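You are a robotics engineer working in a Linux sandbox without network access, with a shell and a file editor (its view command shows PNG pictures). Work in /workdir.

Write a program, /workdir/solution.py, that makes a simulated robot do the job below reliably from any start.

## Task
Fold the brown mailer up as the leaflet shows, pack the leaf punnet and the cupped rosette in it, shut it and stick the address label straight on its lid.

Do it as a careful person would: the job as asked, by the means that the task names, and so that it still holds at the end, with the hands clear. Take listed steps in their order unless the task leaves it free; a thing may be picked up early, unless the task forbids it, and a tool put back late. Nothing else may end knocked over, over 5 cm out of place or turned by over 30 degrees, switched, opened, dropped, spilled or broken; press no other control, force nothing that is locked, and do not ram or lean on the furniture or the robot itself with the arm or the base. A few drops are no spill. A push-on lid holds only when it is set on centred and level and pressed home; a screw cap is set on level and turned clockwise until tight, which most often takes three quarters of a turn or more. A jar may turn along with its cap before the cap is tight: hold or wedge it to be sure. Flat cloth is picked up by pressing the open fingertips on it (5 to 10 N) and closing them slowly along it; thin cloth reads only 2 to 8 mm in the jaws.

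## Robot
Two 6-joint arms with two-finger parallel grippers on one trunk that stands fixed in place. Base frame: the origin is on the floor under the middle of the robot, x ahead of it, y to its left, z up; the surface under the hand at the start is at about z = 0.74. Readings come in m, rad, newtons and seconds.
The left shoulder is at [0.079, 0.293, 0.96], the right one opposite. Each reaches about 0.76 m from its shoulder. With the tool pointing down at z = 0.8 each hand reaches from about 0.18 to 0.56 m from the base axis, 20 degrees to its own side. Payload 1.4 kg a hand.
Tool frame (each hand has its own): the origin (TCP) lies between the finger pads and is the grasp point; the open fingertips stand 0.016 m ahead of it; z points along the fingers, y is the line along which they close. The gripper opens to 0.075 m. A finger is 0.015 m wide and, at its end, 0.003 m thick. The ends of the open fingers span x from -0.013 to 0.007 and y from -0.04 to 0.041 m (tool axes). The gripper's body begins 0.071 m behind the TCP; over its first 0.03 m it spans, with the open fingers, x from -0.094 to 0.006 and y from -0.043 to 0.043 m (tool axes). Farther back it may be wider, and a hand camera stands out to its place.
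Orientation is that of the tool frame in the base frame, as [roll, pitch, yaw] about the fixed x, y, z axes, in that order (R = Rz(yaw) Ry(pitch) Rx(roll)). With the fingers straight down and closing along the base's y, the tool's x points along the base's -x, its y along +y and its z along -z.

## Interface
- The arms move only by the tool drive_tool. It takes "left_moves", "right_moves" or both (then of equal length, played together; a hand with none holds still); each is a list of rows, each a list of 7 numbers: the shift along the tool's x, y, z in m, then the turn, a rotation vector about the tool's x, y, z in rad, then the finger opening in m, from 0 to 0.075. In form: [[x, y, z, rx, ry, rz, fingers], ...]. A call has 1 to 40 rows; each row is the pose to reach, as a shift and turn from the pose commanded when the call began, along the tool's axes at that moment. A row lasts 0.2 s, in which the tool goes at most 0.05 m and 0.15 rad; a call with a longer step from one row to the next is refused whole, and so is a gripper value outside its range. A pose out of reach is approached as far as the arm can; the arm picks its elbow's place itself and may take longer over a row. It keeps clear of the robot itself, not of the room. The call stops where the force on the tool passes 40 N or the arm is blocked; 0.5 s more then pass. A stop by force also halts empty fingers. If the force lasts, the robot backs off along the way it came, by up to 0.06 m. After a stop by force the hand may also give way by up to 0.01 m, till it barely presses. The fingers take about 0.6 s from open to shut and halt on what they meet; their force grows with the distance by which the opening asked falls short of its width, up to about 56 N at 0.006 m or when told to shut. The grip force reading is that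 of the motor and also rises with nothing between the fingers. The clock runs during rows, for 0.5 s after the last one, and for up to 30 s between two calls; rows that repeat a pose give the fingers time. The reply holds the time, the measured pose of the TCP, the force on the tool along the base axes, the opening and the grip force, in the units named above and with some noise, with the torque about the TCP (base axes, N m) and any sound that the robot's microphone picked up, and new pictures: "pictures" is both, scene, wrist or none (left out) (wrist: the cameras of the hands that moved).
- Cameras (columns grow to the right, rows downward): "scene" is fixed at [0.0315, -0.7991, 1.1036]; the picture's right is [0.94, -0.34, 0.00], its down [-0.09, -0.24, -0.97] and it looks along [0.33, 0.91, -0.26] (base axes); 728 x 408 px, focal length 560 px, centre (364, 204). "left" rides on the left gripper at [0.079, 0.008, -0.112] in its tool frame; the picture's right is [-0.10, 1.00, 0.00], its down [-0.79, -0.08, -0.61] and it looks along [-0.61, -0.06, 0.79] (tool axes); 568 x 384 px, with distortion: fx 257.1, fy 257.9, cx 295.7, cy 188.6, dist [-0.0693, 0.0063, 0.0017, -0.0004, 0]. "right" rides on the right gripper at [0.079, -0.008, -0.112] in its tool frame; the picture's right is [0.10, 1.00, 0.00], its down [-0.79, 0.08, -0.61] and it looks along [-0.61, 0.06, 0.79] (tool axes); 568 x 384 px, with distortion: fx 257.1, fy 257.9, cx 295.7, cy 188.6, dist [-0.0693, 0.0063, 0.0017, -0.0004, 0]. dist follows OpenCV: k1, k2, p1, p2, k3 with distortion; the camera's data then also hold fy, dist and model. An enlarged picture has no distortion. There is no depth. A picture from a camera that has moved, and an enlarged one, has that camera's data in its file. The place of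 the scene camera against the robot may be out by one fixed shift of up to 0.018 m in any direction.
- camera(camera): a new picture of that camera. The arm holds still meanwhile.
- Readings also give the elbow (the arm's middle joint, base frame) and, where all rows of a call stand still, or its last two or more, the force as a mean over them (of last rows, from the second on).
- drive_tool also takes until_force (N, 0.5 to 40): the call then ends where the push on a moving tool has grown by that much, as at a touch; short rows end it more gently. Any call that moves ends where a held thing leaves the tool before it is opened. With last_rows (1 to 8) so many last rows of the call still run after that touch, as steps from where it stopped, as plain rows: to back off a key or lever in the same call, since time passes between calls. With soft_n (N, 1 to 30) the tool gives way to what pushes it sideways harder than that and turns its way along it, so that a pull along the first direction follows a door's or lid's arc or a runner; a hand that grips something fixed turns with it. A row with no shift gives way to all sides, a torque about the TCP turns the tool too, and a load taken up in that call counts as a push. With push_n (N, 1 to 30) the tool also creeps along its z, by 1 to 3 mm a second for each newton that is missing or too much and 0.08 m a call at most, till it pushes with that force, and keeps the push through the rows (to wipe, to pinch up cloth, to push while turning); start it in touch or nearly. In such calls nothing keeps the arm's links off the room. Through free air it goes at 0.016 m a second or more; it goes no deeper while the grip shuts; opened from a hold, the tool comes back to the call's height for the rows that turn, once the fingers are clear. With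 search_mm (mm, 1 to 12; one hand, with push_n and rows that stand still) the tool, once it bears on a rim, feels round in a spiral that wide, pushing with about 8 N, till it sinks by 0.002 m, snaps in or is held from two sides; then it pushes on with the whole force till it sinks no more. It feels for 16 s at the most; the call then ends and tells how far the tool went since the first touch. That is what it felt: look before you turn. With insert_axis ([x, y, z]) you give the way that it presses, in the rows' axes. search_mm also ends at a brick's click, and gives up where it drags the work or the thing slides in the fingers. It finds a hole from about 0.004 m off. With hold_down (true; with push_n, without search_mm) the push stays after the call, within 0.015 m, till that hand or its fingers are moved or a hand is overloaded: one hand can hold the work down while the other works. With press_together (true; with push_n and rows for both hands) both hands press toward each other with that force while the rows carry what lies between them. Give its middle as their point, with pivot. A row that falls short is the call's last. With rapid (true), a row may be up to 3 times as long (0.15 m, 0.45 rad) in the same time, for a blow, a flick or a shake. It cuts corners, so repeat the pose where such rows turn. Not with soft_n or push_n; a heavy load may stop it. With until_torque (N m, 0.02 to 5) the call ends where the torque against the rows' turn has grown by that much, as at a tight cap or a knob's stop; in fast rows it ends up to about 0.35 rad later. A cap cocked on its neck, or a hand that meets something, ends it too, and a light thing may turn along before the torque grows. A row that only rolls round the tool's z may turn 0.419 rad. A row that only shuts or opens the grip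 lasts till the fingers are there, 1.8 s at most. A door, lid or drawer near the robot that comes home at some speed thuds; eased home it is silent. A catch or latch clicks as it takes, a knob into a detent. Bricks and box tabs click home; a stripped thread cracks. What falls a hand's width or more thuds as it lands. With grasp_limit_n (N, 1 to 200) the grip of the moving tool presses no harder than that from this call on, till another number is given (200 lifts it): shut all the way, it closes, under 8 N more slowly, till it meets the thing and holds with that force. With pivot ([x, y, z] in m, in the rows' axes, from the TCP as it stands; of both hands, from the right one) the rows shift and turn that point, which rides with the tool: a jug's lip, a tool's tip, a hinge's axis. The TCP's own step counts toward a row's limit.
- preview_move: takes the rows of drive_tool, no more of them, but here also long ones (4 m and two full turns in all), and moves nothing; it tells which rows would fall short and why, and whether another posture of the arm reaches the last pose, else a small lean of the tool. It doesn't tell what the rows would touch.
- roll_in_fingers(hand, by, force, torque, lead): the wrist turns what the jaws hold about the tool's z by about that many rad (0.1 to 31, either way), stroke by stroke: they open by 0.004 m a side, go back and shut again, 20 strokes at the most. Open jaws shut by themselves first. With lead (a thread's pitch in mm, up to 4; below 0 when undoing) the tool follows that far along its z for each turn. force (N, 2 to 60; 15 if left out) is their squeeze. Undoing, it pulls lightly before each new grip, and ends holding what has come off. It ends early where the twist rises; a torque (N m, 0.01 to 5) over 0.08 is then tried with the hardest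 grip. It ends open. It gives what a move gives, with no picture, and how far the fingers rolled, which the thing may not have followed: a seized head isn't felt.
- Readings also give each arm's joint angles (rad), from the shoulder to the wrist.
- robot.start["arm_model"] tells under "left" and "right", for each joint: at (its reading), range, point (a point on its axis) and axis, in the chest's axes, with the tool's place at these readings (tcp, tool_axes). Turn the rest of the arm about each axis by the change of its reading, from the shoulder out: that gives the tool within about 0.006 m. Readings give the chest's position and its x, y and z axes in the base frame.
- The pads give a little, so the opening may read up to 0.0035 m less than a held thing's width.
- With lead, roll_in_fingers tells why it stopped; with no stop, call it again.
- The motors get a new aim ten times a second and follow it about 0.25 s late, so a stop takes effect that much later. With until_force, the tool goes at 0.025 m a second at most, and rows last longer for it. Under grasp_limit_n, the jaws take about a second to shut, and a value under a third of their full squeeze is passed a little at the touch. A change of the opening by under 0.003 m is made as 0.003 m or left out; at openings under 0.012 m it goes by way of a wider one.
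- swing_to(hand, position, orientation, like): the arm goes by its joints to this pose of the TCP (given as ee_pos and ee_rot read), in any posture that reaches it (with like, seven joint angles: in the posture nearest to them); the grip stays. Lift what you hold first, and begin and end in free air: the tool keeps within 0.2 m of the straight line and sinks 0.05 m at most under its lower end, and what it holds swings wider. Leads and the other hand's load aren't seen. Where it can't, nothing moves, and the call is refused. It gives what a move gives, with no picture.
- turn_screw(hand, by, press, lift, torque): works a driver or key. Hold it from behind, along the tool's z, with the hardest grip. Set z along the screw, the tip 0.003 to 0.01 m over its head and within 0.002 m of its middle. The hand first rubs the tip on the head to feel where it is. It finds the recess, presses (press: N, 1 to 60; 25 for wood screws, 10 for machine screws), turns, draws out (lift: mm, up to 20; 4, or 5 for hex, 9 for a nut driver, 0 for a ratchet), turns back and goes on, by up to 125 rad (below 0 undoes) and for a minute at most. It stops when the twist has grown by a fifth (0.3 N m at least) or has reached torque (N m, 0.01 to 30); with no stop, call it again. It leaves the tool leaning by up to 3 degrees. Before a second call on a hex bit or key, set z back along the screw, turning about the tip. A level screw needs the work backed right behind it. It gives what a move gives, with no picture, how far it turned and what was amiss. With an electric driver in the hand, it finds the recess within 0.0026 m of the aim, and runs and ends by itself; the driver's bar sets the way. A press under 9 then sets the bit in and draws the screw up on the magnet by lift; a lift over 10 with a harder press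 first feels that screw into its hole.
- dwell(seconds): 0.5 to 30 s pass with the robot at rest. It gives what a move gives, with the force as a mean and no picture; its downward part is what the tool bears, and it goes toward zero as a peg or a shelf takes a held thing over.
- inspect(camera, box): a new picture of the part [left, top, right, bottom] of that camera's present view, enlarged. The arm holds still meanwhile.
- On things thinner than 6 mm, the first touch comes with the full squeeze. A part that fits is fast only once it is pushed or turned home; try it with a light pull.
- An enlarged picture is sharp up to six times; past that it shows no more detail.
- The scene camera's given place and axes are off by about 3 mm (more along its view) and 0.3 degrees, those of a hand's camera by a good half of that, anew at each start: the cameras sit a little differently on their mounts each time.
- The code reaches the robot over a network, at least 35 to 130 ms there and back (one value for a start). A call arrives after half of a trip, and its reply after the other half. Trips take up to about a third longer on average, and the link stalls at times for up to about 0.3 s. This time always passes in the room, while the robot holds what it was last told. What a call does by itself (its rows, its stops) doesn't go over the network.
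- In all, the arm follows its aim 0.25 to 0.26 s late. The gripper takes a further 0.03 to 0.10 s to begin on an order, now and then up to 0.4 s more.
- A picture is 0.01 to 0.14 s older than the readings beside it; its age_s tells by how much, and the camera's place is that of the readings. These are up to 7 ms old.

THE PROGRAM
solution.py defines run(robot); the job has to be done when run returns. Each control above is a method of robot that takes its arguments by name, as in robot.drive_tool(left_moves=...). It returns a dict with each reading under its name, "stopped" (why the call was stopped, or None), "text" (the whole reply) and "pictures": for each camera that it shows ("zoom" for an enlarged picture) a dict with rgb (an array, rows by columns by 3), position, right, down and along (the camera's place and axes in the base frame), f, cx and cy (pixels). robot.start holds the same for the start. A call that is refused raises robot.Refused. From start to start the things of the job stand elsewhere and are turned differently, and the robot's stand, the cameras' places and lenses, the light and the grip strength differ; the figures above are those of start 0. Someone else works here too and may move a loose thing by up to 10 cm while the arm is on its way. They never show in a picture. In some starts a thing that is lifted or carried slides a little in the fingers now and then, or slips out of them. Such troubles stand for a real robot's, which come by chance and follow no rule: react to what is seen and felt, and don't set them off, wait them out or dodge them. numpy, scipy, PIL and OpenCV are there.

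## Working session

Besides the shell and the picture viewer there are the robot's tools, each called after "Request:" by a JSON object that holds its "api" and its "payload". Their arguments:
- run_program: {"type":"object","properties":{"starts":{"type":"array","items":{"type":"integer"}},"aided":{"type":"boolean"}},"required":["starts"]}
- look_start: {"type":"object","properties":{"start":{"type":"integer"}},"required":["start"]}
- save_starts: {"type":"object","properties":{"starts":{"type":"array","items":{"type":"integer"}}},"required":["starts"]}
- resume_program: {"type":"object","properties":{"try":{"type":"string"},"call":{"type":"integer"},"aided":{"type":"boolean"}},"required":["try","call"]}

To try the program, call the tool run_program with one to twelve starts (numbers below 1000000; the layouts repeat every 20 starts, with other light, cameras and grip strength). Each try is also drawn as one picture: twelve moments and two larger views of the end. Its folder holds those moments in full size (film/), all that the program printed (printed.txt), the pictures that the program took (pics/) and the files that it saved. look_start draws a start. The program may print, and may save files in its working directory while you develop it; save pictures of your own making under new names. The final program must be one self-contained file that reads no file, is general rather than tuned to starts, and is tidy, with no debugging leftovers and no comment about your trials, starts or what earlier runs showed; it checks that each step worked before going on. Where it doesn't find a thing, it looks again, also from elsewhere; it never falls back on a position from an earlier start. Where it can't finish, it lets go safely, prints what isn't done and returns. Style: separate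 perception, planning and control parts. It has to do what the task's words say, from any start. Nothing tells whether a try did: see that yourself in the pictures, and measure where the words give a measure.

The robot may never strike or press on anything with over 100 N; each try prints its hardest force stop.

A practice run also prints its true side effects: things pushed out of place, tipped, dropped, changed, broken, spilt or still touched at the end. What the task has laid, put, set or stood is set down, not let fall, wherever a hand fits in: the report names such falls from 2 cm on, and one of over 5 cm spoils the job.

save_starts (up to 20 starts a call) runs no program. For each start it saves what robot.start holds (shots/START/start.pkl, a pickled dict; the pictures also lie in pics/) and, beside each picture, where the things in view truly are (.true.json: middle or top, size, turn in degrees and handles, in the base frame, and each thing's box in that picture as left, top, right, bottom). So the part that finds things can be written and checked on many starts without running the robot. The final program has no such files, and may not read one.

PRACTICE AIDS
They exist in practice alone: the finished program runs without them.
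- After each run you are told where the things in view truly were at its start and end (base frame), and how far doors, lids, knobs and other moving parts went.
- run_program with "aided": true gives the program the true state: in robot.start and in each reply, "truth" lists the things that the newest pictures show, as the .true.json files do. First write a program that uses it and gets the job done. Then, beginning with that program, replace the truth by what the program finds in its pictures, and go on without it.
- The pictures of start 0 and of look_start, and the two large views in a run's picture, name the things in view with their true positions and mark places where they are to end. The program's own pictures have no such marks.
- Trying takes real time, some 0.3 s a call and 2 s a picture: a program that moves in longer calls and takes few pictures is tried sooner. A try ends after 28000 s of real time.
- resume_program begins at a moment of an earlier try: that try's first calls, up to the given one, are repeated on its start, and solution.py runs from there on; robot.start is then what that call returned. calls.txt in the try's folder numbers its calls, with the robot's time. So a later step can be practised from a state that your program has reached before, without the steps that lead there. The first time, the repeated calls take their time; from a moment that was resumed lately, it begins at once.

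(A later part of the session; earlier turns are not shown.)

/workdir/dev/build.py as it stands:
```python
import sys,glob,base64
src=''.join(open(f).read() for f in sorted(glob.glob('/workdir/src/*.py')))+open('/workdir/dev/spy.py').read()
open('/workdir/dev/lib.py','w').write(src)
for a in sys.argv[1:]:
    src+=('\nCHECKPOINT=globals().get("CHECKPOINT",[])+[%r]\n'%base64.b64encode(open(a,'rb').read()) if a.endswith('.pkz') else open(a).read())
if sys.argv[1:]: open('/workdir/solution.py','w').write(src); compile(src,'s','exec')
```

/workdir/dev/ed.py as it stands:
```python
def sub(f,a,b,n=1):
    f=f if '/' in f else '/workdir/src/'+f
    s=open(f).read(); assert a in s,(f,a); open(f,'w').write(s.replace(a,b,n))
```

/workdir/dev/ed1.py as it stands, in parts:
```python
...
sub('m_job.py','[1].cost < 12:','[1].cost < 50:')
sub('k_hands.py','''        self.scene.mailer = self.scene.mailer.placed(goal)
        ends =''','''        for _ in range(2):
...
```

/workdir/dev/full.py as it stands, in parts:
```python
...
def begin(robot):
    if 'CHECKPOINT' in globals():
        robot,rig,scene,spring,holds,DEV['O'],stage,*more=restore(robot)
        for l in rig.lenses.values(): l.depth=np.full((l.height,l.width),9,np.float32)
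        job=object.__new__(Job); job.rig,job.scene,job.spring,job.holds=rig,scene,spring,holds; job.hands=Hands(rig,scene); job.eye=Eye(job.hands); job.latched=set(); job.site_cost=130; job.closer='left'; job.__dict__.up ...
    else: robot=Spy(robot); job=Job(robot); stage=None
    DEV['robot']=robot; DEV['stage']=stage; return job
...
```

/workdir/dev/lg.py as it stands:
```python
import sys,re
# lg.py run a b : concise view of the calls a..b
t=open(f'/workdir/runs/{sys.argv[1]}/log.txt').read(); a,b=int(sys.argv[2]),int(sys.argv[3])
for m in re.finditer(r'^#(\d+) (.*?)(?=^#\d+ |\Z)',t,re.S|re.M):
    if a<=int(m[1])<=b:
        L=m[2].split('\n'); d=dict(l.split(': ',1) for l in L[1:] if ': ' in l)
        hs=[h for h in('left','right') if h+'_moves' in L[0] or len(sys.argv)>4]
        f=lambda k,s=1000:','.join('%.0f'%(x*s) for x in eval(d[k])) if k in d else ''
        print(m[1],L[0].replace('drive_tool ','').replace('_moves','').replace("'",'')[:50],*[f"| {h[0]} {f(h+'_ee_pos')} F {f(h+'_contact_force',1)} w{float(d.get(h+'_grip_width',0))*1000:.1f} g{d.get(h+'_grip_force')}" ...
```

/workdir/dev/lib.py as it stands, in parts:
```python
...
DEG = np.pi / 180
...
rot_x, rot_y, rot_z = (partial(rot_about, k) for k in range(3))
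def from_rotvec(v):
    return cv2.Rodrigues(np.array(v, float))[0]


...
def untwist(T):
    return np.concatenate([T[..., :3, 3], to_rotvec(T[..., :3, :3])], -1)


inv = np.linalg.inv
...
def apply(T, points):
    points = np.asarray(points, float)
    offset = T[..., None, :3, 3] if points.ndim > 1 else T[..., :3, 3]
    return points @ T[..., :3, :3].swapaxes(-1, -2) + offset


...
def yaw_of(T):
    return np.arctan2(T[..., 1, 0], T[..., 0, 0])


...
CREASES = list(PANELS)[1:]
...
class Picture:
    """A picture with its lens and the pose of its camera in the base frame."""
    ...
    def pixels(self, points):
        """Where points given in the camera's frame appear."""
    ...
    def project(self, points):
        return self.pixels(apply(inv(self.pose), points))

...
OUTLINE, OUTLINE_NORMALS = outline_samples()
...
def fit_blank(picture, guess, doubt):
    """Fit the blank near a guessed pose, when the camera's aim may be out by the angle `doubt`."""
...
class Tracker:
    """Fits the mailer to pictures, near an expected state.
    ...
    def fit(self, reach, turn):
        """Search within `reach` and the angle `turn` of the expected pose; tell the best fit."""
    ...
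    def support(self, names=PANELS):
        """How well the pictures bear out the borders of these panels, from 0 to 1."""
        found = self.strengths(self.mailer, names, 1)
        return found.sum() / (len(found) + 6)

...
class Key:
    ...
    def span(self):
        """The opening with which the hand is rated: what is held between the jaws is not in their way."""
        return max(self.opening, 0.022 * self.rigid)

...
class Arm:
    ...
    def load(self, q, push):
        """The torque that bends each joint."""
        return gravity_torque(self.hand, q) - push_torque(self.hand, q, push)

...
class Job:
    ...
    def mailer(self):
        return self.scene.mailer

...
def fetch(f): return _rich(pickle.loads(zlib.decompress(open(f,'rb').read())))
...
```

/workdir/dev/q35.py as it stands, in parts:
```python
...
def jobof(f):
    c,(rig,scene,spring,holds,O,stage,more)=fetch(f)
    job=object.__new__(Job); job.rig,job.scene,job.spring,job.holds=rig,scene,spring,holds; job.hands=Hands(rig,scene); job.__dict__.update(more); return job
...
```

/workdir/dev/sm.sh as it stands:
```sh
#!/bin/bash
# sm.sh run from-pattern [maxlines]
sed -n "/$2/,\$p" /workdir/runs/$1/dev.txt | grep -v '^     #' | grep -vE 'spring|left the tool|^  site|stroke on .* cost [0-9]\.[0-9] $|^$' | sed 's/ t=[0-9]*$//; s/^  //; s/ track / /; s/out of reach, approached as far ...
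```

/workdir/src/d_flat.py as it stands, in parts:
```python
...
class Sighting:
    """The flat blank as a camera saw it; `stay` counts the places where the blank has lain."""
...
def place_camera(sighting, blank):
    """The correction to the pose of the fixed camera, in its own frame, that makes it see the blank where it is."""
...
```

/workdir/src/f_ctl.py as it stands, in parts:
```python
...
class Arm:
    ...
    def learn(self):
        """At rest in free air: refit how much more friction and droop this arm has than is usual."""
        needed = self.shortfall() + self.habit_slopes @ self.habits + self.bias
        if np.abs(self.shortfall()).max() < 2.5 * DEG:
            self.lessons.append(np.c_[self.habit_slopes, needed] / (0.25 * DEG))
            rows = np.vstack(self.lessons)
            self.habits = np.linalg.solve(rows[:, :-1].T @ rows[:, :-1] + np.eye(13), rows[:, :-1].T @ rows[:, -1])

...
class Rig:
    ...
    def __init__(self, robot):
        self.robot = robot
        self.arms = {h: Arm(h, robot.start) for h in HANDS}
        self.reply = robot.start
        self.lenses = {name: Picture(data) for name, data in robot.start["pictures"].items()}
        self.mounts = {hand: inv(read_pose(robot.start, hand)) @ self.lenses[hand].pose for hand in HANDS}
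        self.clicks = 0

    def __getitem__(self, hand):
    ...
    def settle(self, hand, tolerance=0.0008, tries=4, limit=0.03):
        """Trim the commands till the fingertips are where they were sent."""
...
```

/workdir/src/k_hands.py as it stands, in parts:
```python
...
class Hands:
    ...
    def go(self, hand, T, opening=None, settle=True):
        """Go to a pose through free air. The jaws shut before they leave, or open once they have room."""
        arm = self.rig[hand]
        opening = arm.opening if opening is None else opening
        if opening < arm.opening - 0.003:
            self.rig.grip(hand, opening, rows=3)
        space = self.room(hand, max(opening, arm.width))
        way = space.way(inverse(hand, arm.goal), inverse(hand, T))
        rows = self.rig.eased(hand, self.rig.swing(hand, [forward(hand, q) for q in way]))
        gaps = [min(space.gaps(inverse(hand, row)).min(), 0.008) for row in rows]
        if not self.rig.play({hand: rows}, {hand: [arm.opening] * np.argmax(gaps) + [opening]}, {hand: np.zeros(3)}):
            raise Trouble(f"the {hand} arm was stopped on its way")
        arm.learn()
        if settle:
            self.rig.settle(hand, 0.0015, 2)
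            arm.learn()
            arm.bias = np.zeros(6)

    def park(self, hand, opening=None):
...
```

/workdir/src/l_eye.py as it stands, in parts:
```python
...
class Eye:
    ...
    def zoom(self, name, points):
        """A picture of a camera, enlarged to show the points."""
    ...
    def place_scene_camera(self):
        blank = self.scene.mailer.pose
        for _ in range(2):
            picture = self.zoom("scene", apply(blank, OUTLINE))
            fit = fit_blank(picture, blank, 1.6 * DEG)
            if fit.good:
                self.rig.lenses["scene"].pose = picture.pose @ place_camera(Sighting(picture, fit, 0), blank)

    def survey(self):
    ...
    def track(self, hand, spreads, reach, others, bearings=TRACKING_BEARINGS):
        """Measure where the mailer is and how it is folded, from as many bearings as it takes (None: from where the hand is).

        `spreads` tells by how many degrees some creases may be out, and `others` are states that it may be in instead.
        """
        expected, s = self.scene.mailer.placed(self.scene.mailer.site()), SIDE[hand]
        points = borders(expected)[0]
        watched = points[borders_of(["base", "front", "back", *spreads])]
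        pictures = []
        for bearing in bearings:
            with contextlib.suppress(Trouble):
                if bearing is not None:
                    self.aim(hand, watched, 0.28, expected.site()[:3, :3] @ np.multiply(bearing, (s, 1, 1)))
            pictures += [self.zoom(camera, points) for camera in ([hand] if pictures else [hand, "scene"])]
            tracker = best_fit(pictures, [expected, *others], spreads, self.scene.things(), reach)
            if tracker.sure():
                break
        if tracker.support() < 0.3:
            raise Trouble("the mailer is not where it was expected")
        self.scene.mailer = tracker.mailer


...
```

```bash
cd /workdir/dev; cat > q43.py <<'EOF'
from lib import *
import glob,sys
for d in sorted(glob.glob('/workdir/runs/%s_start*'%sys.argv[1])):
    fs=sorted(glob.glob(d+'/tr_*.pkz')); out=[]
    for f in (fs[0],fs[len(fs)//2],fs[-3]):
        pics,exp,spr,things,a,t,seen=fetch(f)
        for p in pics: p.depth=p.depth.astype(np.float32)
        fits=[Tracker([p],exp[0],{k:0 for k in CREASES},things).fit(0.03,8*DEG) for p in pics[:2]]
        out.append('(%.0f %.0f %.1f | %.2f %.2f)'%(*(fits[1].mailer.pose-fits[0].mailer.pose)[:2,3]*1000,(yaw_of(fits[1].mailer.pose)-yaw_of(fits[0].mailer.pose))/DEG,fits[0].support(),fits[1].support()))
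    print(d[-2:],*out,flush=True)
EOF
timeout 550 python3 q43.py 123; sed -n 1,156p ../src/d_flat.py
```

```text
60 (1 -1 0.2 | 0.61 0.65) (0 -0 0.0 | 0.49 0.55) (-1 -1 -0.0 | 0.60 0.64)
61 (-0 2 0.0 | 0.65 0.65) (1 1 0.2 | 0.47 0.55) (1 -3 0.4 | 0.49 0.56)
62 (-1 1 0.0 | 0.56 0.67) (8 1 -3.4 | 0.45 0.35) (0 2 -0.1 | 0.55 0.58)
63 (-2 1 0.1 | 0.62 0.63) (1 1 0.4 | 0.48 0.59) (-1 0 0.1 | 0.50 0.59)
64 (-4 11 1.2 | 0.63 0.64) (-4 17 0.8 | 0.46 0.51) (-2 19 0.7 | 0.50 0.55)
65 (-2 -0 -0.0 | 0.65 0.63) (-0 1 0.5 | 0.45 0.47) (1 -1 0.1 | 0.61 0.62)
66 (0 0 0.1 | 0.64 0.65) (1 -5 -0.7 | 0.47 0.46) (1 0 0.2 | 0.53 0.54)
67 (-2 -0 0.0 | 0.63 0.64) (-1 -2 -0.1 | 0.36 0.56) (0 0 0.0 | 0.65 0.68)
68 (-0 0 0.0 | 0.63 0.64) (-2 0 -0.1 | 0.52 0.47) (-2 -1 0.7 | 0.50 0.45)
69 (-1 1 0.0 | 0.64 0.63) (-0 1 0.8 | 0.49 0.43) (-1 1 0.3 | 0.49 0.45)
70 (-2 4 0.0 | 0.63 0.65) (-0 1 -0.0 | 0.52 0.56) (-5 7 6.2 | 0.32 0.31)
71 (-0 1 -0.2 | 0.62 0.63) (-0 1 0.4 | 0.56 0.49) (0 0 0.3 | 0.57 0.49)

# ======================================================================
# Perception: the flat blank, and the calibration of the arms against it
# ======================================================================

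BLANK_HALF = MM * np.array([
    (0, 265), (48, 265), (54, 263.7), (61.4, 258.6), (66.2, 251), (67.6, 245), (67.6, 208), (72.7, 208),
    (72.7, 201), (126.2, 182), (126.2, 155.8), (117.8, 144), (106.2, 131.6), (98.9, 125.5), (90.8, 120.3),
    (81, 116.6), (72.5, 116.4), (72.3, 112.9), (79.8, 112.9), (80.5, 110.7), (100.3, 109.2), (125.1, 94.6),
    (125.1, 56.9), (121.3, 53.3), (125, 50.6), (147.6, 50.6), (147.6, 46.5), (214.6, 43.7), (214.6, 10),
    (217, 5), (217, 0), (217, -5), (214.6, -10), (214.6, -43.7), (147.6, -46.5), (147.6, -50.6), (125, -50.6),
    (121.3, -53.3), (125.1, -56.9), (125.1, -94.6), (100.3, -109.3), (80.5, -110.2), (79.8, -112.5),
    (11.5, -112.5), (8, -104), (0, -101)])


def outline_samples(step=0.003):
    """Points along the upper edges of the flat blank, and their outward normals."""
    points, normals = [], []
    for a, b in zip(BLANK_HALF[:-1], BLANK_HALF[1:]):
        length = np.linalg.norm(b - a)
        along = (b - a) / length
        for s in np.linspace(0.002, length - 0.002, max(2, int(length / step))) if length > 0.007 else ():
            for side in (1, -1):
                points.append(np.r_[(a + s * along) * [side, 1], CARD / 2])
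                normals.append([-side * along[1], along[0], 0])
    return np.array(points), np.array(normals)


OUTLINE, OUTLINE_NORMALS = outline_samples()


def search_blank(picture, count=4):
    """Likely poses of the flat blank, best first, by matching its outline all over the table."""
    cell, corner, size = 0.004, (-0.1, -0.6), (240, 300)
    view, valid = picture.level_view(picture.brightness(1.0), TABLE_TOP + CARD, corner, size, cell)
    valid = cv2.erode(valid.astype(np.uint8), np.ones((3, 3), np.uint8))
    slope = np.stack([cv2.Sobel(view, cv2.CV_32F, 0, 1), cv2.Sobel(view, cv2.CV_32F, 1, 0)], -1) / 4
    slope *= (valid / np.maximum(np.linalg.norm(slope, axis=2), 0.15))[..., None]
    slope = cv2.GaussianBlur(slope, (0, 0), 1.3)
    reach, found = 72, []
    for yaw in np.arange(0, 360, 3) * DEG:
        R = rot_z(yaw)
        cells = np.round(OUTLINE @ R.T / cell).astype(int) + reach
        template = np.zeros((2 * reach + 1, 2 * reach + 1, 2), np.float32)
        np.add.at(template, (cells[:, 0], cells[:, 1]), -(OUTLINE_NORMALS @ R.T)[:, :2])
        score = cv2.matchTemplate(slope, template, cv2.TM_CCORR)
        i, j = np.unravel_index(score.argmax(), score.shape)
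        found.append((score[i, j], yaw, [corner[0] + (i + reach) * cell, corner[1] + (j + reach) * cell]))
    best = []
    for _, yaw, xy in sorted(found, key=lambda f: -f[0]):
        if all(abs(wrap(yaw - other)) > 5 * DEG for other, _ in best):
            best.append((yaw, xy))
    return [level_pose(*xy, TABLE_TOP + CARD / 2, yaw) for yaw, xy in best[:count]]


class OutlineFit:
    """The pose of the flat blank in a camera's frame, fitted to the edges of its picture."""

    def __init__(self, picture, start, reaches):
        image = picture.brightness(0.7)
        self.pose = start
        for reach in reaches:
            points = apply(self.pose, OUTLINE)
            at = picture.pixels(points)
            along = picture.pixels(apply(self.pose, OUTLINE + np.cross(OUTLINE_NORMALS, Z) * MM)) - at
            across = np.c_[-along[:, 1], along[:, 0]] / (np.linalg.norm(along, axis=1, keepdims=True) + 1e-9)
            outward = picture.pixels(apply(self.pose, OUTLINE + OUTLINE_NORMALS * MM)) - at
            across *= np.sign((outward * across).sum(1, keepdims=True))
            offset, fall = steepest_fall(image, at, across, reach)
            visible = picture.sees(points)
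            usable = visible & (fall > 0.04)
            slopes = np.stack([((picture.pixels(apply(twist(1e-4 * e), points)) - at) * across).sum(1) / 1e-4
                               for e in np.eye(6)], 1)
            step = np.zeros(6)
            for _ in range(5):
                weight = usable / (1 + ((offset - slopes @ step) / (0.2 * reach + 0.1)) ** 2)
                self.information = slopes.T @ (slopes * weight[:, None]) + np.diag([1e4] * 3 + [1e2] * 3)
                step = np.linalg.solve(self.information, slopes.T @ (weight * offset))
            self.pose = twist(step) @ self.pose
        self.matched = int((usable & (np.abs(offset - slopes @ step) < 1)).sum())
        self.share = self.matched / max(int(visible.sum()), 1)
        self.good = self.matched > 70 and self.share > 0.62


def steepest_fall(image, at, across, reach):
    """Offset and size of the steepest fall in brightness along short lines through the given pixels."""
    steps = np.arange(-reach - 1, reach + 1.01, 0.5)
    profile = sample(image, at[:, None] + steps[None, :, None] * across[:, None])
    fall = profile[:, :-4] - profile[:, 4:]
    k, rows = np.clip(fall.argmax(1), 1, fall.shape[1] - 2), np.arange(len(at))
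    a, b, c = fall[rows, k - 1], fall[rows, k], fall[rows, k + 1]
    return steps[k + 2] + 0.5 * np.clip(0.5 * (a - c) / np.minimum(a - 2 * b + c, -1e-6), -1, 1), b


def fit_blank(picture, guess, doubt):
    """Fit the blank near a guessed pose, when the camera's aim may be out by the angle `doubt`."""
    start = inv(picture.pose) @ guess
    if doubt > 0:
        image, best = picture.brightness(2.5), -np.inf
        points = apply(start, OUTLINE[::3])
        beside = apply(start, (OUTLINE + OUTLINE_NORMALS * MM)[::3])
        span = np.arange(-doubt, doubt + 1e-6, 0.8 * DEG)
        for roll in span[::2]:
            turns = [from_rotvec([a, b, roll]) for a in span for b in span]
            turned = points @ np.transpose(turns, (0, 2, 1))
            at = picture.pixels(turned)
            out = picture.pixels(beside @ np.transpose(turns, (0, 2, 1))) - at
            out *= 4 / (np.linalg.norm(out, axis=-1, keepdims=True) + 1e-9)
            fall = np.clip(sample(image, at - out) - sample(image, at + out), -0.1, 0.2)
            score = (fall * picture.sees(turned)).sum(1)
            if score.max() > best:
                best, turn = score.max(), turns[score.argmax()]
        start = pose(turn, np.zeros(3)) @ start
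    return OutlineFit(picture, start, (12, 10, 8, 6, 5, 4, 3, 3, 2, 2))


class Calibration:
    """How a hand truly lies, given its motors' readings."""

    PRIOR = np.r_[np.zeros(6), np.array([0.15, 0.11, 0.05, 0.09, 0.1, 0.06]) * DEG, 0.07 * DEG, 0.04 * DEG,
                  0.7 * DEG, np.zeros(11)]
    SPREAD = np.r_[np.full(6, 3 * DEG), np.full(6, 0.06 * DEG), 0.05 * DEG, 0.05 * DEG, 0.3 * DEG,
                   np.full(3, 1.5 * MM), np.full(3, 0.15 * DEG), np.full(3, 3 * MM), np.full(2, 0.5 * DEG)]

    def __init__(self, hand, values=None):
        self.hand = hand
        self.values = self.PRIOR.copy() if values is None else values
        self.mount_error = twist(self.values[15:21])
        self.base_error = shift(SHOULDER[hand]) @ twist(np.r_[self.values[21:], 0]) @ shift(-SHOULDER[hand])

    @property
    def sag(self):
        return np.r_[self.values[12], self.values[12:15], self.values[14], self.values[14]]

    def error(self, q, sense, weight=None):
        """True minus read joint angles: offsets, play against the last motion, and sag."""
        weight = gravity_torque(self.hand, q) if weight is None else weight
        return self.values[:6] - self.values[6:12] * sense + self.sag * weight

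    def tool(self, q, sense, weight=None):
        return self.base_error @ forward(self.hand, q + self.error(q, sense, weight))

    def joints(self, T):
        """The true joint angles for a true pose of the TCP."""
        return inverse(self.hand, inv(self.base_error) @ T)


class Sighting:
    """The flat blank as a camera saw it; `stay` counts the places where the blank has lain."""

    def __init__(self, picture, fit, stay):
        self.picture, self.blank, self.stay = picture, fit.pose, stay
        floor = np.diag([0.3 * MM] * 3 + [0.06 * DEG] * 3) ** 2
        self.whiten = inv(np.linalg.cholesky(inv(fit.information) + floor))
```

```bash
cd /workdir/dev; grep -n "inspect\|camera" ../runs/123_start64/calls.txt | sed -n '17,26p' | cut -c1-150; ls ../runs/123_start64/pics | head -60 | tr '\n' ' '; sed -n 6,90p ../src/c_cam.py; sed -n 175,258p ../src/f_ctl.py; head -5 ../runs/123_start64/dev.txt | cut -c1-150
```

```text
41:41 141.9 s camera
43:43 145.9 s camera
45:45 151.2 s inspect
46:46 151.3 s inspect
47:47 151.5 s camera
49:49 155.6 s camera
52:52 162.9 s camera
55:55 171.8 s camera
57:57 174.7 s inspect
59:59 177.4 s camera
000_left.json 000_left.png 000_right.json 000_right.png 000_scene.json 000_scene.png 006_left.json 006_left.png 010_left.json 010_left.png 013_left.json 013_left.png 016_left.json 016_left.png 018_left.json 018_left.png 021_left.json 021_left.png 024_left.json 024_left.png 027_left.json 027_left.png 030_left.json 030_left.png 034_right.json 034_right.png 038_right.json 038_right.png 041_right.json 041_right.png 045_right.json 045_right.png 049_right.json 049_right.png 052_right.json 052_right.png 055_right.json 055_right.png 059_right.json 059_right.png 061_right.json 061_right.png 064_zoom.json 064_zoom.png 065_zoom.json 065_zoom.png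 066_scene.json 066_scene.png 068_left.json 068_left.png 072_right.json 072_right.png 076_left.json 076_left.png 078_zoom.json 078_zoom.png 080_left.json 080_left.png 082_zoom.json 082_zoom.png class Picture:
    """A picture with its lens and the pose of its camera in the base frame."""

    def __init__(self, data):
        self.rgb = np.asarray(data["rgb"])
        self.height, self.width = self.rgb.shape[:2]
        self.focal = np.array([data["f"], data.get("fy", data["f"])], float)
        self.centre = np.array([data["cx"], data["cy"]], float)
        self.dist = None if data.get("dist") is None else np.asarray(data["dist"], float)
        U, _, V = np.linalg.svd(np.array([data["right"], data["down"], data["along"]], float).T)
        self.pose = pose(U @ V, data["position"])
        self.depth = np.full((self.height, self.width), 9, np.float32)

    def pixels(self, points):
        """Where points given in the camera's frame appear."""
        depth = np.maximum(points[..., 2], 1e-3)
        x, y = points[..., 0] / depth, points[..., 1] / depth
        if self.dist is not None:
            k1, k2, p1, p2, k3 = self.dist
            r2 = np.minimum(x * x + y * y, 4.0)
            gain = 1 + r2 * (k1 + r2 * (k2 + r2 * k3))
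            x, y = (x * gain + 2 * p1 * x * y + p2 * (r2 + 2 * x * x),
                    y * gain + p1 * (r2 + 2 * y * y) + 2 * p2 * x * y)
        return self.centre + self.focal * np.stack([x, y], -1)

    def project(self, points):
        return self.pixels(apply(inv(self.pose), points))

    def rays(self, pixels):
        """Directions of sight in the base frame."""
        seen = (np.asarray(pixels, float) - self.centre) / self.focal
        x, y = seen[..., 0], seen[..., 1]
        if self.dist is not None:
            k1, k2, p1, p2, k3 = self.dist
            for _ in range(8):
                r2 = x * x + y * y
                gain = 1 + r2 * (k1 + r2 * (k2 + r2 * k3))
                x, y = ((seen[..., 0] - 2 * p1 * x * y - p2 * (r2 + 2 * x * x)) / gain,
                        (seen[..., 1] - p1 * (r2 + 2 * y * y) - 2 * p2 * x * y) / gain)
        return np.stack([x, y, np.ones_like(x)], -1) @ self.pose[:3, :3].T

    def on_level(self, pixels, z):
        rays = self.rays(pixels)
        return self.pose[:3, 3] + rays * ((z - self.pose[2, 3]) / rays[..., 2:3])

    def hide(self, balls):
        """Note how far each pixel sees before it meets the trunk or one of the balls."""
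        rays = self.rays(np.stack(np.meshgrid(np.arange(1.5, self.width, 4), np.arange(1.5, self.height, 4)), -1))
        rays /= np.linalg.norm(rays, axis=2, keepdims=True)
        eye, radii = self.pose[:3, 3], balls[:, 3] + 1.5 * MM
        along = rays @ (balls[:, :3] - eye).T
        met = (along > radii) & (((balls[:, :3] - eye) ** 2).sum(1) - along ** 2 < radii ** 2)
        depth = np.where(met, along - radii, 9).min(2)
        depth[Blocks(TRUNK).cover(eye, eye + 2 * rays.reshape(-1, 3)).reshape(depth.shape)] = 0
        depth = cv2.erode(depth.astype(np.float32), np.ones((2, 2), np.uint8))
        self.depth = cv2.resize(depth, (self.width, self.height), interpolation=cv2.INTER_NEAREST)
        self.depth[:4] = self.depth[-4:] = self.depth[:, :4] = self.depth[:, -4:] = 0

    def sees(self, points):
        """Which points, given in the camera's frame, are in the picture and not behind the robot."""
        ahead = (points[..., 2] > 0.02) & (np.hypot(points[..., 0], points[..., 1]) < 1.7 * points[..., 2])
        return ahead & (sample(self.depth, self.pixels(points), 0.0) > np.linalg.norm(points, axis=-1))

    def brightness(self, blur):
        return np.log(cv2.GaussianBlur(self.rgb.astype(np.float32).sum(2), (0, 0), blur) + 30)

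    def level_view(self, image, z, corner, size, cell):
        """An image of this camera redrawn on a level plane (rows along x), and where it is valid."""
        i, j = np.meshgrid(np.arange(size[0]), np.arange(size[1]), indexing="ij")
        points = apply(inv(self.pose), np.stack([corner[0] + i * cell, corner[1] + j * cell, np.full(i.shape, z)], -1))
        return sample(image, self.pixels(points)), self.sees(points)


def sample(image, pixels, outside=None):
    """Values of an image at fractional pixels."""
    shape = pixels.shape[:-1]
    flat = np.clip(pixels.reshape(-1, 2), -1e4, 1e4).astype(np.float32)
    count = len(flat)
    if count == 0:
        return np.zeros(shape + image.shape[2:], image.dtype)
    flat = np.resize(flat, (-(-count // 512), 512, 2))
    border = cv2.BORDER_REPLICATE if outside is None else cv2.BORDER_CONSTANT
    values = cv2.remap(image, flat, None, cv2.INTER_LINEAR, borderMode=border, borderValue=outside or 0)
    return values.reshape((-1,) + image.shape[2:])[:count].reshape(shape + image.shape[2:])

        return split

    def _take(self, reply):
        self.reply = reply
        self.clicks += "heard: click" in reply["text"]
        for arm in self.arms.values():
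            arm.update(reply)

    def line(self, hand, poses, speed):
        """Rows that take the fingertips straight through the given poses, at `speed` in m/s."""
        rows, last = [], self.arms[hand].goal
        for T in poses:
            way = np.linalg.norm(apply(T, TIP) - apply(last, TIP))
            turn = np.linalg.norm(to_rotvec(last[:3, :3].T @ T[:3, :3]))
            count = int(max(way / (0.2 * speed), turn / min(0.11, 1.2 * speed))) + 1
            rows += [blend(last, T, k / count) for k in range(1, count + 1)]
            last = T
        return rows

    def swing(self, hand, poses):
        """Rows that go through the given poses evenly in the joints, with a halt at each corner."""
        rows, last = [], inverse(hand, self.arms[hand].goal)
        for T in poses:
            q = inverse(hand, T)
            count = int(np.abs(q - last).max() / 0.08) + 1
            rows += rows[-1:] + [forward(hand, last + (q - last) * k / count) for k in range(1, count + 1)]
            last = q
        return rows

    def eased(self, hand, rows):
        """The same rows with a gentle end."""
        before = rows[-2] if len(rows) > 1 else self.arms[hand].goal
        return rows[:-1] + [blend(before, rows[-1], t) for t in (0.6, 0.9, 1.0, 1.0)]

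    def settle(self, hand, tolerance=0.0008, tries=4, limit=0.03):
        """Trim the commands till the fingertips are where they were sent."""
        arm = self.arms[hand]
        for _ in range(tries):
            if np.linalg.norm(arm.lag()) < tolerance:
                return True
            arm.trim(limit=limit)
            self.play({hand: [arm.goal] * 2})
        return np.linalg.norm(arm.lag()) < tolerance

    def grip(self, hand, opening, rows=4, **options):
        return self.play({hand: [self.arms[hand].goal] * rows}, {hand: opening}, **options)

    def pinch(self, hand):
        """Shut the jaws hard. They keep to the width that they first met, so on a thing that gives they are told anew."""
        self.grip(hand, 0, rows=5)
        for _ in range(3):
            if self.arms[hand].squeeze < 30:
                self.grip(hand, 0.0035, rows=3)
                self.grip(hand, 0, rows=5)

    def dwell(self, seconds):
        self._take(self.robot.dwell(seconds=seconds))

    def look(self, camera, box=None):
        """A new picture, enlarged if a box is given, with the true pose of its camera."""
        if box is None:
            picture = Picture(self.robot.camera(camera=camera)["pictures"][camera])
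        else:
            picture = Picture(self.robot.inspect(camera=camera, box=[int(b) for b in box])["pictures"]["zoom"])
        picture.hand = camera if camera in HANDS else None
        if picture.hand:
            arm = self.arms[camera]
            picture.joints, picture.sense, picture.load = arm.joints, arm.sense, arm.load(arm.joints, arm.push)
            picture.mount = inv(forward(camera, arm.joints)) @ picture.pose
        picture.pose = self.camera(camera).pose
        picture.hide(self.body())
        return picture

    def body(self):
        """The balls that hide things from the cameras."""
        return np.vstack([ARM_FEET, *(np.vstack([arm.balls(), moved_balls(arm.tool(), RAIL_BALLS)])
                                      for arm in self.arms.values())])

    def camera(self, name):
        """A camera's lens, at the pose that it now has."""
        camera = copy.copy(self.lenses[name])
        if name in HANDS:
            camera.pose = self.arms[name].tool() @ self.arms[name].calibration.mount_error @ self.mounts[name]
        return camera
  #53 look leaflet 0.35 r=0.48 (615 -46 -92)
  #55 look rosette 0.27 r=0.30 (426 156 175)
  #57 look rosette 0.01 r=0.53 (426 156 -63)
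  #59 look punnet 0.27 r=0.23 (440 256 172)
  #61 look punnet 0.01 r=0.31 (440 255 172)
```

```bash
cd /workdir/dev; cat > q44.py <<'EOF'
exec(open('/workdir/dev/q35.py').read().split("if __name__=='__main__':\n  for")[0])
import json
from PIL import Image
def picof(f):
    j=json.load(open(f+'.json')); j=j.get('camera',j) if isinstance(j.get('camera'),dict) else j; j['rgb']=np.array(Image.open(f+'.png').convert('RGB')); return Picture(j)
if __name__=='__main__':
 for d in sorted(glob.glob('/workdir/runs/123_start*')):
    job=jobof(sorted(glob.glob(d+'/ck_*'))[0]); blank=job.mailer.pose
    zs=sorted(glob.glob(d+'/pics/*_zoom.png'))[:2]; p=picof(zs[0][:-4]); p0=picof(d+'/pics/000_scene')
    c=untwist(inv(p0.pose)@job.rig.lenses['scene'].pose); p.pose=p0.pose
    fit=fit_blank(p,blank,1.6*DEG)
    print(d[-2:],'corr',(c[:3]*1000).round(1),(c[3:]/DEG).round(2),'fit',fit.matched,'%.2f'%fit.share,p.width,'%.0f'%p.focal[0])
    if d[-2:]=='64':
        im=p.rgb[...,::-1].copy()
        for x,y in p.project(apply(blank,OUTLINE)): cv2.circle(im,(int(x),int(y)),1,(0,255,0),-1)
        for x,y in p.pixels(apply(fit.pose,OUTLINE)): cv2.circle(im,(int(x),int(y)),1,(0,0,255),-1)
        cv2.imwrite('/tmp/a.png',cv2.resize(im,None,fx=1.5,fy=1.5))
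EOF
python3 q44.py
```

```text
60 corr [-2.2  0.8  6.5] [-0.23 -0.21  0.12] fit 337 0.69 728 1279
61 corr [-12.5  14.7  -5.9] [-0.54  0.46  0.01] fit 449 0.98 728 1552
62 corr [37.   1.2 21. ] [-0.04 -1.92 -0.91] fit 466 0.96 728 1729
63 corr [-2.2  9.3 -9.4] [-0.24  0.42  0.07] fit 461 0.95 728 1475
64 corr [-0. -0.  0.] [-0.  0. -0.] fit 81 0.17 728 2254
65 corr [-3.2  5.9 18.5] [0.12 0.47 0.19] fit 413 0.85 728 984
66 corr [16.  13.7 -5. ] [-0.06 -0.83 -0.46] fit 312 0.64 728 1522
67 corr [-4.4  8.6  5.4] [0.72 0.22 1.81] fit 395 0.81 728 1039
68 corr [-12.5  10.2   3.6] [-0.28 -0.35 -0.03] fit 210 0.43 728 2372
69 corr [-22.6   8.   -8.8] [-0.42  0.25  0.65] fit 417 0.86 728 1390
70 corr [-1.4 11.9 -2.5] [ 0.22 -0.7  -0.23] fit 412 0.85 728 1588
71 corr [24.7  1.7 24.3] [-0.36 -1.48 -0.73] fit 184 0.38 728 1489
```

```bash
cd /workdir/dev; python3 - <<'EOF'
from ed import sub
sub('d_flat.py','''        span = np.arange(-doubt, doubt + 1e-6, 0.8 * DEG)
        for roll in span[::2]:
            turns = [from_rotvec([a, b, roll]) for a in span for b in span]
''','''        span = np.linspace(-doubt, doubt, 2 * round(doubt * picture.focal[0] / 3.6) + 1)
        for roll in np.linspace(-doubt, doubt, 5):
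            turns = (rot_x(span)[:, None] @ rot_y(span) @ rot_z(roll)).reshape(-1, 3, 3)
''')
sub('l_eye.py','''        blank = self.scene.mailer.pose
        for _ in range(2):
            picture = self.zoom("scene", apply(blank, OUTLINE))
            fit = fit_blank(picture, blank, 1.6 * DEG)
            if fit.good:
                self.rig.lenses["scene"].pose = picture.pose @ place_camera(Sighting(picture, fit, 0), blank)
''','''        """Correct the pose of the fixed camera by the blank. Unless that works, it takes no part in measuring."""
        blank = self.scene.mailer.pose
        for doubt in (3.2, 1.2):
            picture = self.zoom("scene", apply(blank, OUTLINE))
            fit = fit_blank(picture, blank, doubt * DEG)
            if fit.matched > 130 and fit.share > 0.45:
                self.rig.lenses["scene"].pose = picture.pose @ place_camera(Sighting(picture, fit, 0), blank)
                self.rig.fixed_cameras = ["scene"]
''')
sub('l_eye.py','''([hand] if pictures else [hand, "scene"])]''','''([hand] if pictures else [hand, *self.rig.fixed_cameras])]''')
sub('f_ctl.py','''        self.clicks = 0
''','''        self.fixed_cameras, self.clicks = [], 0
''')
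sub('k_hands.py','''        arm = self.rig[hand]
        opening = arm.opening if opening is None else opening
''','''        arm = self.rig[hand]
        opening, arm.bias = arm.opening if opening is None else opening, np.zeros(6)
''')
sub('k_hands.py','''            self.rig.settle(hand, 0.0015, 2)
            arm.learn()
            arm.bias = np.zeros(6)
''','''            self.rig.settle(hand, 0.0015, 2)
            arm.learn()
            arm.bias = np.zeros(6)
''')
EOF
sed -i "s/        for l in rig.lenses.values(): l.depth=np.full((l.height,l.width),9,np.float32)/&\n        rig.fixed_cameras=getattr(rig,'fixed_cameras',['scene'])/" full.py
python3 build.py; cat > q45.py <<'EOF'
exec(open('/workdir/dev/q44.py').read().split("if __name__=='__main__':\n for")[0])
import time
for d in sorted(glob.glob('/workdir/runs/123_start*')+glob.glob('/workdir/runs/117_start*')):
    job=jobof(sorted(glob.glob(d+'/ck_*'))[0]); blank=job.mailer.pose
    zs=[z for z in sorted(glob.glob(d+'/pics/*_zoom.png'))][:2]; p=picof(zs[0][:-4]); p0=picof(d+'/pics/000_scene'); p.pose=p0.pose
    t=time.time(); fit=fit_blank(p,blank,3.2*DEG); t=time.time()-t
    c=untwist(place_camera(Sighting(p,fit,0),blank))
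    print(d[-2:],'corr',(c[:3]*1000).round(1),(c[3:]/DEG).round(2),'fit',fit.matched,'%.2f'%fit.share,'%.0f %.1fs'%(p.focal[0],t))
EOF
python3 q45.py
```

```text
40 corr [-1.2  2.9  6. ] [-0.42 -0.34  0.  ] fit 346 0.71 1329 0.2s
41 corr [-11.7   3.9   4.5] [-0.26  0.79  0.38] fit 385 0.79 1504 0.3s
42 corr [25.6  1.7 21.4] [ 0.11 -2.03 -0.49] fit 375 0.77 1556 0.3s
45 corr [ 0.3  7.9 -1.4] [-0.21  0.44  0.18] fit 344 0.71 1619 0.3s
46 corr [ 6.3 12.5 -0.4] [ 0.03 -0.71 -0.95] fit 303 0.62 1534 0.3s
48 corr [1.6 7.1 5. ] [-0.48 -0.4  -0.12] fit 331 0.69 1226 0.2s
49 corr [-22.8   9.3  -9. ] [-0.29  0.14  0.08] fit 399 0.89 1514 0.2s
50 corr [10.  12.3  2.7] [ 0.05 -0.72 -0.45] fit 442 0.91 1504 0.3s
51 corr [34.3  3.3  3.6] [ 0.13 -1.5  -0.51] fit 403 0.83 2136 0.6s
52 corr [-12.7  20.   11.6] [0.13 0.28 0.75] fit 448 0.92 991 0.1s
56 corr [-8.7  6.4 -8.9] [0.08 0.84 0.23] fit 306 0.63 1594 0.3s
58 corr [0.7 2.7 4.4] [-0.14 -0.31  0.37] fit 395 0.81 975 0.1s
60 corr [-2.5  1.1  6.7] [-0.21 -0.18  0.1 ] fit 337 0.69 1279 0.2s
61 corr [-12.4  14.2  -6.3] [-0.55  0.44  0.01] fit 449 0.98 1552 0.3s
62 corr [36.6  1.1 20.9] [-0.04 -1.84 -0.88] fit 466 0.96 1729 0.3s
63 corr [-2.1  9.2 -9.5] [-0.23  0.4   0.08] fit 461 0.95 1475 0.2s
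64 corr [-10.4   9.5   7.3] [0.11 0.87 0.12] fit 360 0.74 2254 0.6s
65 corr [-2.1  6.  18.3] [0.13 0.39 0.19] fit 413 0.85 984 0.1s
66 corr [15.4 13.2 -5.7] [-0.08 -0.77 -0.46] fit 313 0.64 1522 0.3s
67 corr [-3.7  6.   5. ] [0.57 0.18 1.74] fit 395 0.81 1039 0.1s
68 corr [-11.8   9.3   1.2] [-0.29 -0.36  0.02] fit 210 0.43 2372 0.7s
69 corr [-22.4   9.2  -8.2] [-0.35  0.24  0.6 ] fit 417 0.86 1390 0.2s
70 corr [-1.6 11.9 -2.6] [ 0.21 -0.67 -0.22] fit 411 0.85 1588 0.3s
71 corr [24.6  1.7 24.3] [-0.36 -1.47 -0.74] fit 416 0.86 1489 0.2s
```

```bash
cd /workdir/dev; sed -i 's/fit.share > 0.45:/fit.share > 0.35:/' ../src/l_eye.py; ./sm.sh 123_start67 '^#[0-9]* stick_label' 30 200; python3 lg.py 123_start67 713 735 | cut -c1-150; cat ../src/j_label.py ../src/d_things.py; grep -h "look label" ../runs/123_start6[0135]/dev.txt ../runs/123_start67/dev.txt | head -30
```

```text
#713 stick_label 
#715 look label 0.03 r=0.44 (296 -484 -105)
#734 l2 s=0.69 F=90 B=91 L=88 T=92 lw=93 rw=92 (377 -75 -0 -76.1) |    
#736 look loose label 0.01 r=0.01 (390 -97 -52)
#738 look loose label 0.01 r=0.01 (380 -107 -51)
#740 look loose label 0.01 r=0.02 (371 -81 -45)
TROUBLE the label is not in the jaws
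#751 r2 s=0.64 F=91 B=91 L=88 T=92 lw=93 rw=92 (377 -75 0 -76.1) |    
#755 stick_label 
#757 look label 0.03 r=0.45 (297 -484 -105)
#775 l2 s=0.69 F=90 B=91 L=89 T=92 lw=93 rw=92 (377 -75 -0 -76.1) |    
#777 look loose label 0.01 r=0.00 (383 -116 -87)
#779 look loose label 0.01 r=-0.01 (381 -91 -76)
#781 look loose label 0.01 r=0.04 (392 -121 -96)
TROUBLE the label is not in the jaws
#792 r2 s=0.63 F=90 B=91 L=89 T=92 lw=93 rw=92 (377 -75 0 -76.1) |    
#796 stick_label 
#798 look label 0.03 r=0.45 (297 -484 -105)
#815 l2 s=0.69 F=90 B=91 L=89 T=92 lw=93 rw=92 (377 -75 0 -76.1) |    
#817 look loose label 0.01 r=0.01 (363 -87 -73)
#819 look loose label 0.01 r=-0.00 (383 -90 -76)
#821 look loose label 0.01 r=0.02 (369 -80 -45)
TROUBLE the label is not in the jaws
#832 r2 s=0.63 F=90 B=91 L=89 T=92 lw=93 rw=92 (377 -75 0 -76.0) |    
#836 stick_label 
#838 look label 0.03 r=0.45 (297 -484 -105)
#857 l2 s=0.69 F=90 B=91 L=90 T=92 lw=93 rw=92 (377 -75 -0 -76.1) |    
#859 look loose label 0.01 r=-0.00 (386 -116 -85)
#861 look loose label 0.01 r=0.00 (383 -117 -83)
#863 look loose label 0.01 r=0.01 (373 -89 -52)
713 {left: 29} | l 322,388,1033 F 0,-1,-2 w27.0 g0.0
714 {right: 9} | r 331,-448,904 F 0,0,1 w0.0 g41.9
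715 inspect {camera: right, box: 4}
716 {right: 32} | r 243,-489,867 F 1,-2,-0 w39.9 g0.1
717 {right: 2} | r 243,-485,867 F 2,-3,0 w39.9 g0.2
718 {right: 7} | r 260,-480,841 F -2,-1,1 w39.9 g0.1
719 {right: 2} | r 260,-479,841 F -1,-2,-2 w39.9 g0.0
720 {right: 2} | r 260,-478,843 F -1,1,-1 w39.9 g0.1
721 {right: 2} | r 260,-480,846 F -1,0,-2 w39.9 g0.0
722 {right: 2} | r 261,-483,846 F -0,2,-0 w39.9 g0.0
723 {right: 6} | r 272,-477,827 F -0,-0,1 w39.9 g0.1
724 {right: 2} | r 271,-475,825 F -0,-0,0 w39.9 g0.1
725 {right: 2} | r 270,-475,825 F 0,-2,-1 w39.9 g0.0
726 {right: 2} | r 272,-476,828 F -1,0,-1 w39.9 g0.0
727 {right: 6} | r 270,-474,829 F 0,0,-2 w0.0 g46.3
728 {right: 22} | r 297,-481,929 F -0,1,-2 w0.0 g45.9
729 {right: 24} | r 358,-98,875 F -0,-1,1 w0.0 g46.1
730 {right: 2} | r 354,-98,873 F 0,-1,2 w0.0 g45.6
731 {right: 2} | r 355,-98,873 F -0,-0,-2 w0.0 g46.2
732 {left: 22} | l 340,7,963 F -3,3,-1 w27.0 g0.0
733 inspect {camera: left, box: 4}
734 inspect {camera: scene, box: 4}
735 {left: 17} | l 387,-4,956 F 3,-1,1 w27.0 g0.0

# ======================================================================
# Planning: the label. Its frame has u to the right and v toward its heading, like the mailer's.
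# ======================================================================

LABEL_PINCH, LABEL_PLACE = -23, 25


def label_grips():
    """Poses of the TCP that pinch the label's overhanging end, in its frame; how it is then held; how awkward each is."""
    skew, lean, roll = grid(np.arange(-30, 31, 5), np.arange(35, 61, 5), (0, 180))

    def grips(leans):
        return tip_pose(rot_z(skew * DEG) @ rot_x(leans * DEG) @ rot_z(roll * DEG) @ DOWN, [0, LABEL_PINCH * MM, 0])

    return grips(lean), inv(grips(90)), (skew / 12) ** 2 + ((lean - 58) / 12) ** 2


def choose_label_grip(label, mailers, judge):
    """The best pose for taking the label and laying it on one of these mailers, how it is then held, and the cost."""
    grips, helds, cost = label_grips()
    cost = cost + sum(judge.cost(label @ grips @ shift(-back * Z), 0.04, {}) for back in (0, 0.05))
    cost += np.min([sum(judge.cost(np.concatenate([lay_label(mailer, held)[k].poses() for held in helds]), 0, {}) for k in (0, -1))
                    for mailer in mailers], axis=0)
    return label @ grips[cost.argmin()], helds[cost.argmin()], cost.min()


def lay_label(mailer, held):
    """Set the label's head on the lid and roll it down; `held` is its pose in the tool frame."""
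    u, v, _ = apply(inv(held), TIP) / MM
    free = LABEL_SIZE[1] / 2 / MM - v

    def key(slope, back, w, **options):
        return Key(mailer, "base", (LABEL_PLACE + u, v + free - back, LID_TOP + w), ways=rot_x(-slope * DEG) @ held[:3, :3].T, **options)

    slope = 33
    run, rise = free * np.cos(slope * DEG), free * np.sin(slope * DEG)
    return [key(slope, run, rise + 25), key(slope, run, rise + 7, settle=True), key(slope, run, rise - 1, rows=3, stop=True),
            key(slope, np.sqrt(free ** 2 - 18 ** 2), 18, rows=5), key(slope, free - 1, 6, rows=5, stop=True)]


def dab(mailer, u, v, force, ways=ANY_WAY):
    """Press a fingertip on a point of the label."""
    def key(w, push=0, **options):
        return Key(mailer, "base", (LABEL_PLACE + u, v, LID_TOP + w), (0, 0, -push), ways=ways, **options)

    return [key(12), key(1, rows=2), key(0, force, rows=2), key(0, force, rows=3), key(1, rows=2), key(12)]


# ======================================================================
# Perception: the other things, by their patterns of colour
# ======================================================================

def tint(rgb, blur):
    """Brightness and two hues on a log scale, so that differences do not depend on the light."""
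    mix = np.array([[0.2, 0.25, 0.15], [1.3, -1.3, 0], [0.4, 0.4, -0.8]], np.float32)
    return np.log(cv2.GaussianBlur(rgb.astype(np.float32), (0, 0), blur) + 12) @ mix.T


class Look:
    """How a thing looks: patches (u, v, width, length, colour) on a ground, in mm; one without a length is a disc.

    At each scale, coarse to fine, it is told by pairs of nearby points whose colours differ.
    """

    def __init__(self, ground, patches, scales, plane=np.eye(4)):
        self.scales, self.plane = np.array(scales) * MM, plane
        self.radius = max(np.hypot(abs(u) + width / 2, abs(v) + length / 2) for u, v, width, length, _ in patches) * MM
        cell = self.scales[-1] / 2
        steps = np.arange(-self.radius - 3 * self.scales[0], self.radius + 3 * self.scales[0], cell)
        us, vs = np.meshgrid(steps / MM, steps / MM)
        canvas = np.full(us.shape + (3,), ground)
        for u, v, width, length, colour in patches:
            inside = np.maximum(np.abs(us - u) / width, np.abs(vs - v) / length) if length else np.hypot(us - u, vs - v) / width
            canvas[inside < 0.5] = colour
        self.pairs = [self._pairs(tint(canvas, 0.6 * scale / cell), steps[0], cell, scale) for scale in self.scales]

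    def _pairs(self, painting, corner, cell, scale):
        u, v, turn = grid(*[np.arange(-self.radius, self.radius, scale / 2)] * 2, np.arange(8) * np.pi / 8)
        middles, halves = np.c_[u, v], scale * np.c_[np.cos(turn), np.sin(turn)]
        ends = np.stack([middles + halves, middles - halves])
        differences = np.subtract(*sample(painting, (ends - corner) / cell))
        strengths = np.linalg.norm(differences, axis=1)
        left, chosen = np.flatnonzero(strengths > 0.16), []
        while len(left):
            chosen.append(left[strengths[left].argmax()])
            left = left[np.linalg.norm(middles[left] - middles[chosen[-1]], axis=1) > 2.1 * scale]
        return apply(self.plane, np.pad(ends[:, chosen], ((0, 0), (0, 0), (0, 1)))), differences[chosen]

    def rate(self, pictures, poses, level):
        """How well the pictures show the thing at each pose, up to 1."""
        ends, wanted = self.pairs[level]
        size = np.linalg.norm(wanted, axis=1)
        total, count = 0, 0.3 * len(size)
        for picture in pictures:
            local = (inv(picture.pose) @ poses).astype(np.float32)
            distance = np.median(np.linalg.norm(local[:, :3, 3], axis=1))
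            image = tint(picture.rgb, max(0.5 * self.scales[level] * picture.focal[0] / distance, 0.5))
            points = [apply(local, end).astype(np.float32) for end in ends]
            found = sample(image, picture.pixels(points[0])) - sample(image, picture.pixels(points[1]))
            along = (found * wanted).sum(2) / size
            astray = np.sqrt(np.maximum((found ** 2).sum(2) - along ** 2, 0))
            seen = picture.sees((points[0] + points[1]) / 2)
            total += (np.tanh(1.5 * np.maximum(along - 0.7 * astray, -0.2 * size) / size) * seen).sum(1)
            count += seen.sum(1)
        return total / count

    def refine(self, pictures, poses):
        """The best pose near the given ones, and its rating."""
        last = len(self.scales) - 1
        for level, step in [*enumerate(self.scales / 2), (last, self.scales[-1] / 4), (last, self.scales[-1] / 10)]:
            u, v, turn = grid(*[np.arange(-2, 3) * step] * 3)
            tried = poses[:, None] @ level_pose(u, v, 0, turn / self.radius)
            ratings = self.rate(pictures, tried.reshape(-1, 4, 4), level).reshape(len(poses), -1)
            best = np.argsort(-ratings.max(1))[:1 + len(poses) // 3]
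            poses = tried[best, ratings[best].argmax(1)]
        return poses[0], ratings.max()

    def search(self, pictures, frame, reach, turn):
        """The best pose within (u, v) `reach` and the angle `turn` of a frame, and its rating."""
        step = 1.3 * self.scales[0]
        u, v, yaw = grid(*(np.linspace(-span, span, 2 * int(span / by) + 1) * (span >= by)
                           for span, by in ((reach[0], step), (reach[1], step), (turn, 1.5 * step / self.radius))))
        poses = frame @ level_pose(u, v, 0, yaw)
        ratings = np.concatenate([self.rate(pictures, part, 0) for part in np.array_split(poses, 1 + len(poses) // 20000)])
        return self.refine(pictures, poses[np.argsort(-ratings)[:24]])


WOOD, BOARD, KRAFT, WHITE = (118, 98, 75), (88, 64, 47), (190, 160, 118), (240, 242, 240)
LABEL_PATCHES = [(0, 0, 62, 72, WHITE), (0, 0, 50, 22, (208, 210, 208)), (0, -24, 42, 13, (150, 152, 152)),
                 (0, 26.5, 62, 19, (91, 152, 94)), (0, 26.5, 52, 7, (150, 190, 150))]
LEAVES = [(u, 0, 14, 38, colour) for u, colour in ((-28, (120, 160, 90)), (-9, (220, 155, 145)), (10, (140, 165, 175)),
                                                   (28, (135, 105, 130)))]
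LOOKS = {
    "leaflet": Look((125, 105, 85), [(0, 159, 430, 318, (205, 192, 168))], (24, 12, 6), pose(rot_x(np.pi / 2 - LEAFLET_LEAN), np.zeros(3))),
    "label": Look(WOOD, [(0, 50.5, 118, 109, (90, 94, 98)), *LABEL_PATCHES], (9, 4, 2, 1)),
    "loose label": Look(KRAFT, LABEL_PATCHES, (6, 3, 1.5, 1)),
    "board": Look(WOOD, [(0, 0, 130, 220, BOARD), (0, -50, 80, 48, (150, 135, 120)), (0, 50, 42, 0, (140, 100, 92))], (12, 6, 3)),
    "punnet": Look(BOARD, [(0, 0, 85, 52, (180, 135, 88)), (0, 0, 81, 48, (95, 72, 52)), *LEAVES], (7, 3.5, 1.6, 1),
                   shift(0.017 * Z)),
    "rosette": Look(BOARD, [(0, 0, 49, 0, (170, 165, 150)), (0, 0, 45.5, 0, (85, 76, 64)), (0, 0, 35, 0, (155, 95, 95))],
                    (6, 3, 1.5, 1), shift(0.019 * Z))}
  #63 look label 0.27 r=0.36 (338 -345 -89)
  #65 look label 0.01 r=0.52 (338 -346 -89)
  #681 look label 0.03 r=0.50 (337 -345 -90)
  #61 look label 0.27 r=0.20 (410 -428 -105)
  #63 look label 0.01 r=0.45 (411 -428 -107)
  #740 look label 0.03 r=0.42 (411 -428 -107)
  #66 look label 0.27 r=0.33 (468 -358 -100)
  #68 look label 0.01 r=0.41 (467 -359 -101)
  #699 look label 0.03 r=0.48 (466 -358 -101)
  #62 look label 0.27 r=0.28 (358 -381 -96)
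  #64 look label 0.01 r=0.38 (359 -379 -97)
  #819 look label 0.03 r=0.44 (357 -380 -97)
  #67 look label 0.27 r=0.25 (297 -485 -108)
  #69 look label 0.01 r=0.45 (297 -485 -105)
  #715 look label 0.03 r=0.44 (296 -484 -105)
  #757 look label 0.03 r=0.45 (297 -484 -105)
  #798 look label 0.03 r=0.45 (297 -484 -105)
  #838 look label 0.03 r=0.45 (297 -484 -105)
  #880 look label 0.03 r=0.44 (297 -484 -105)
```

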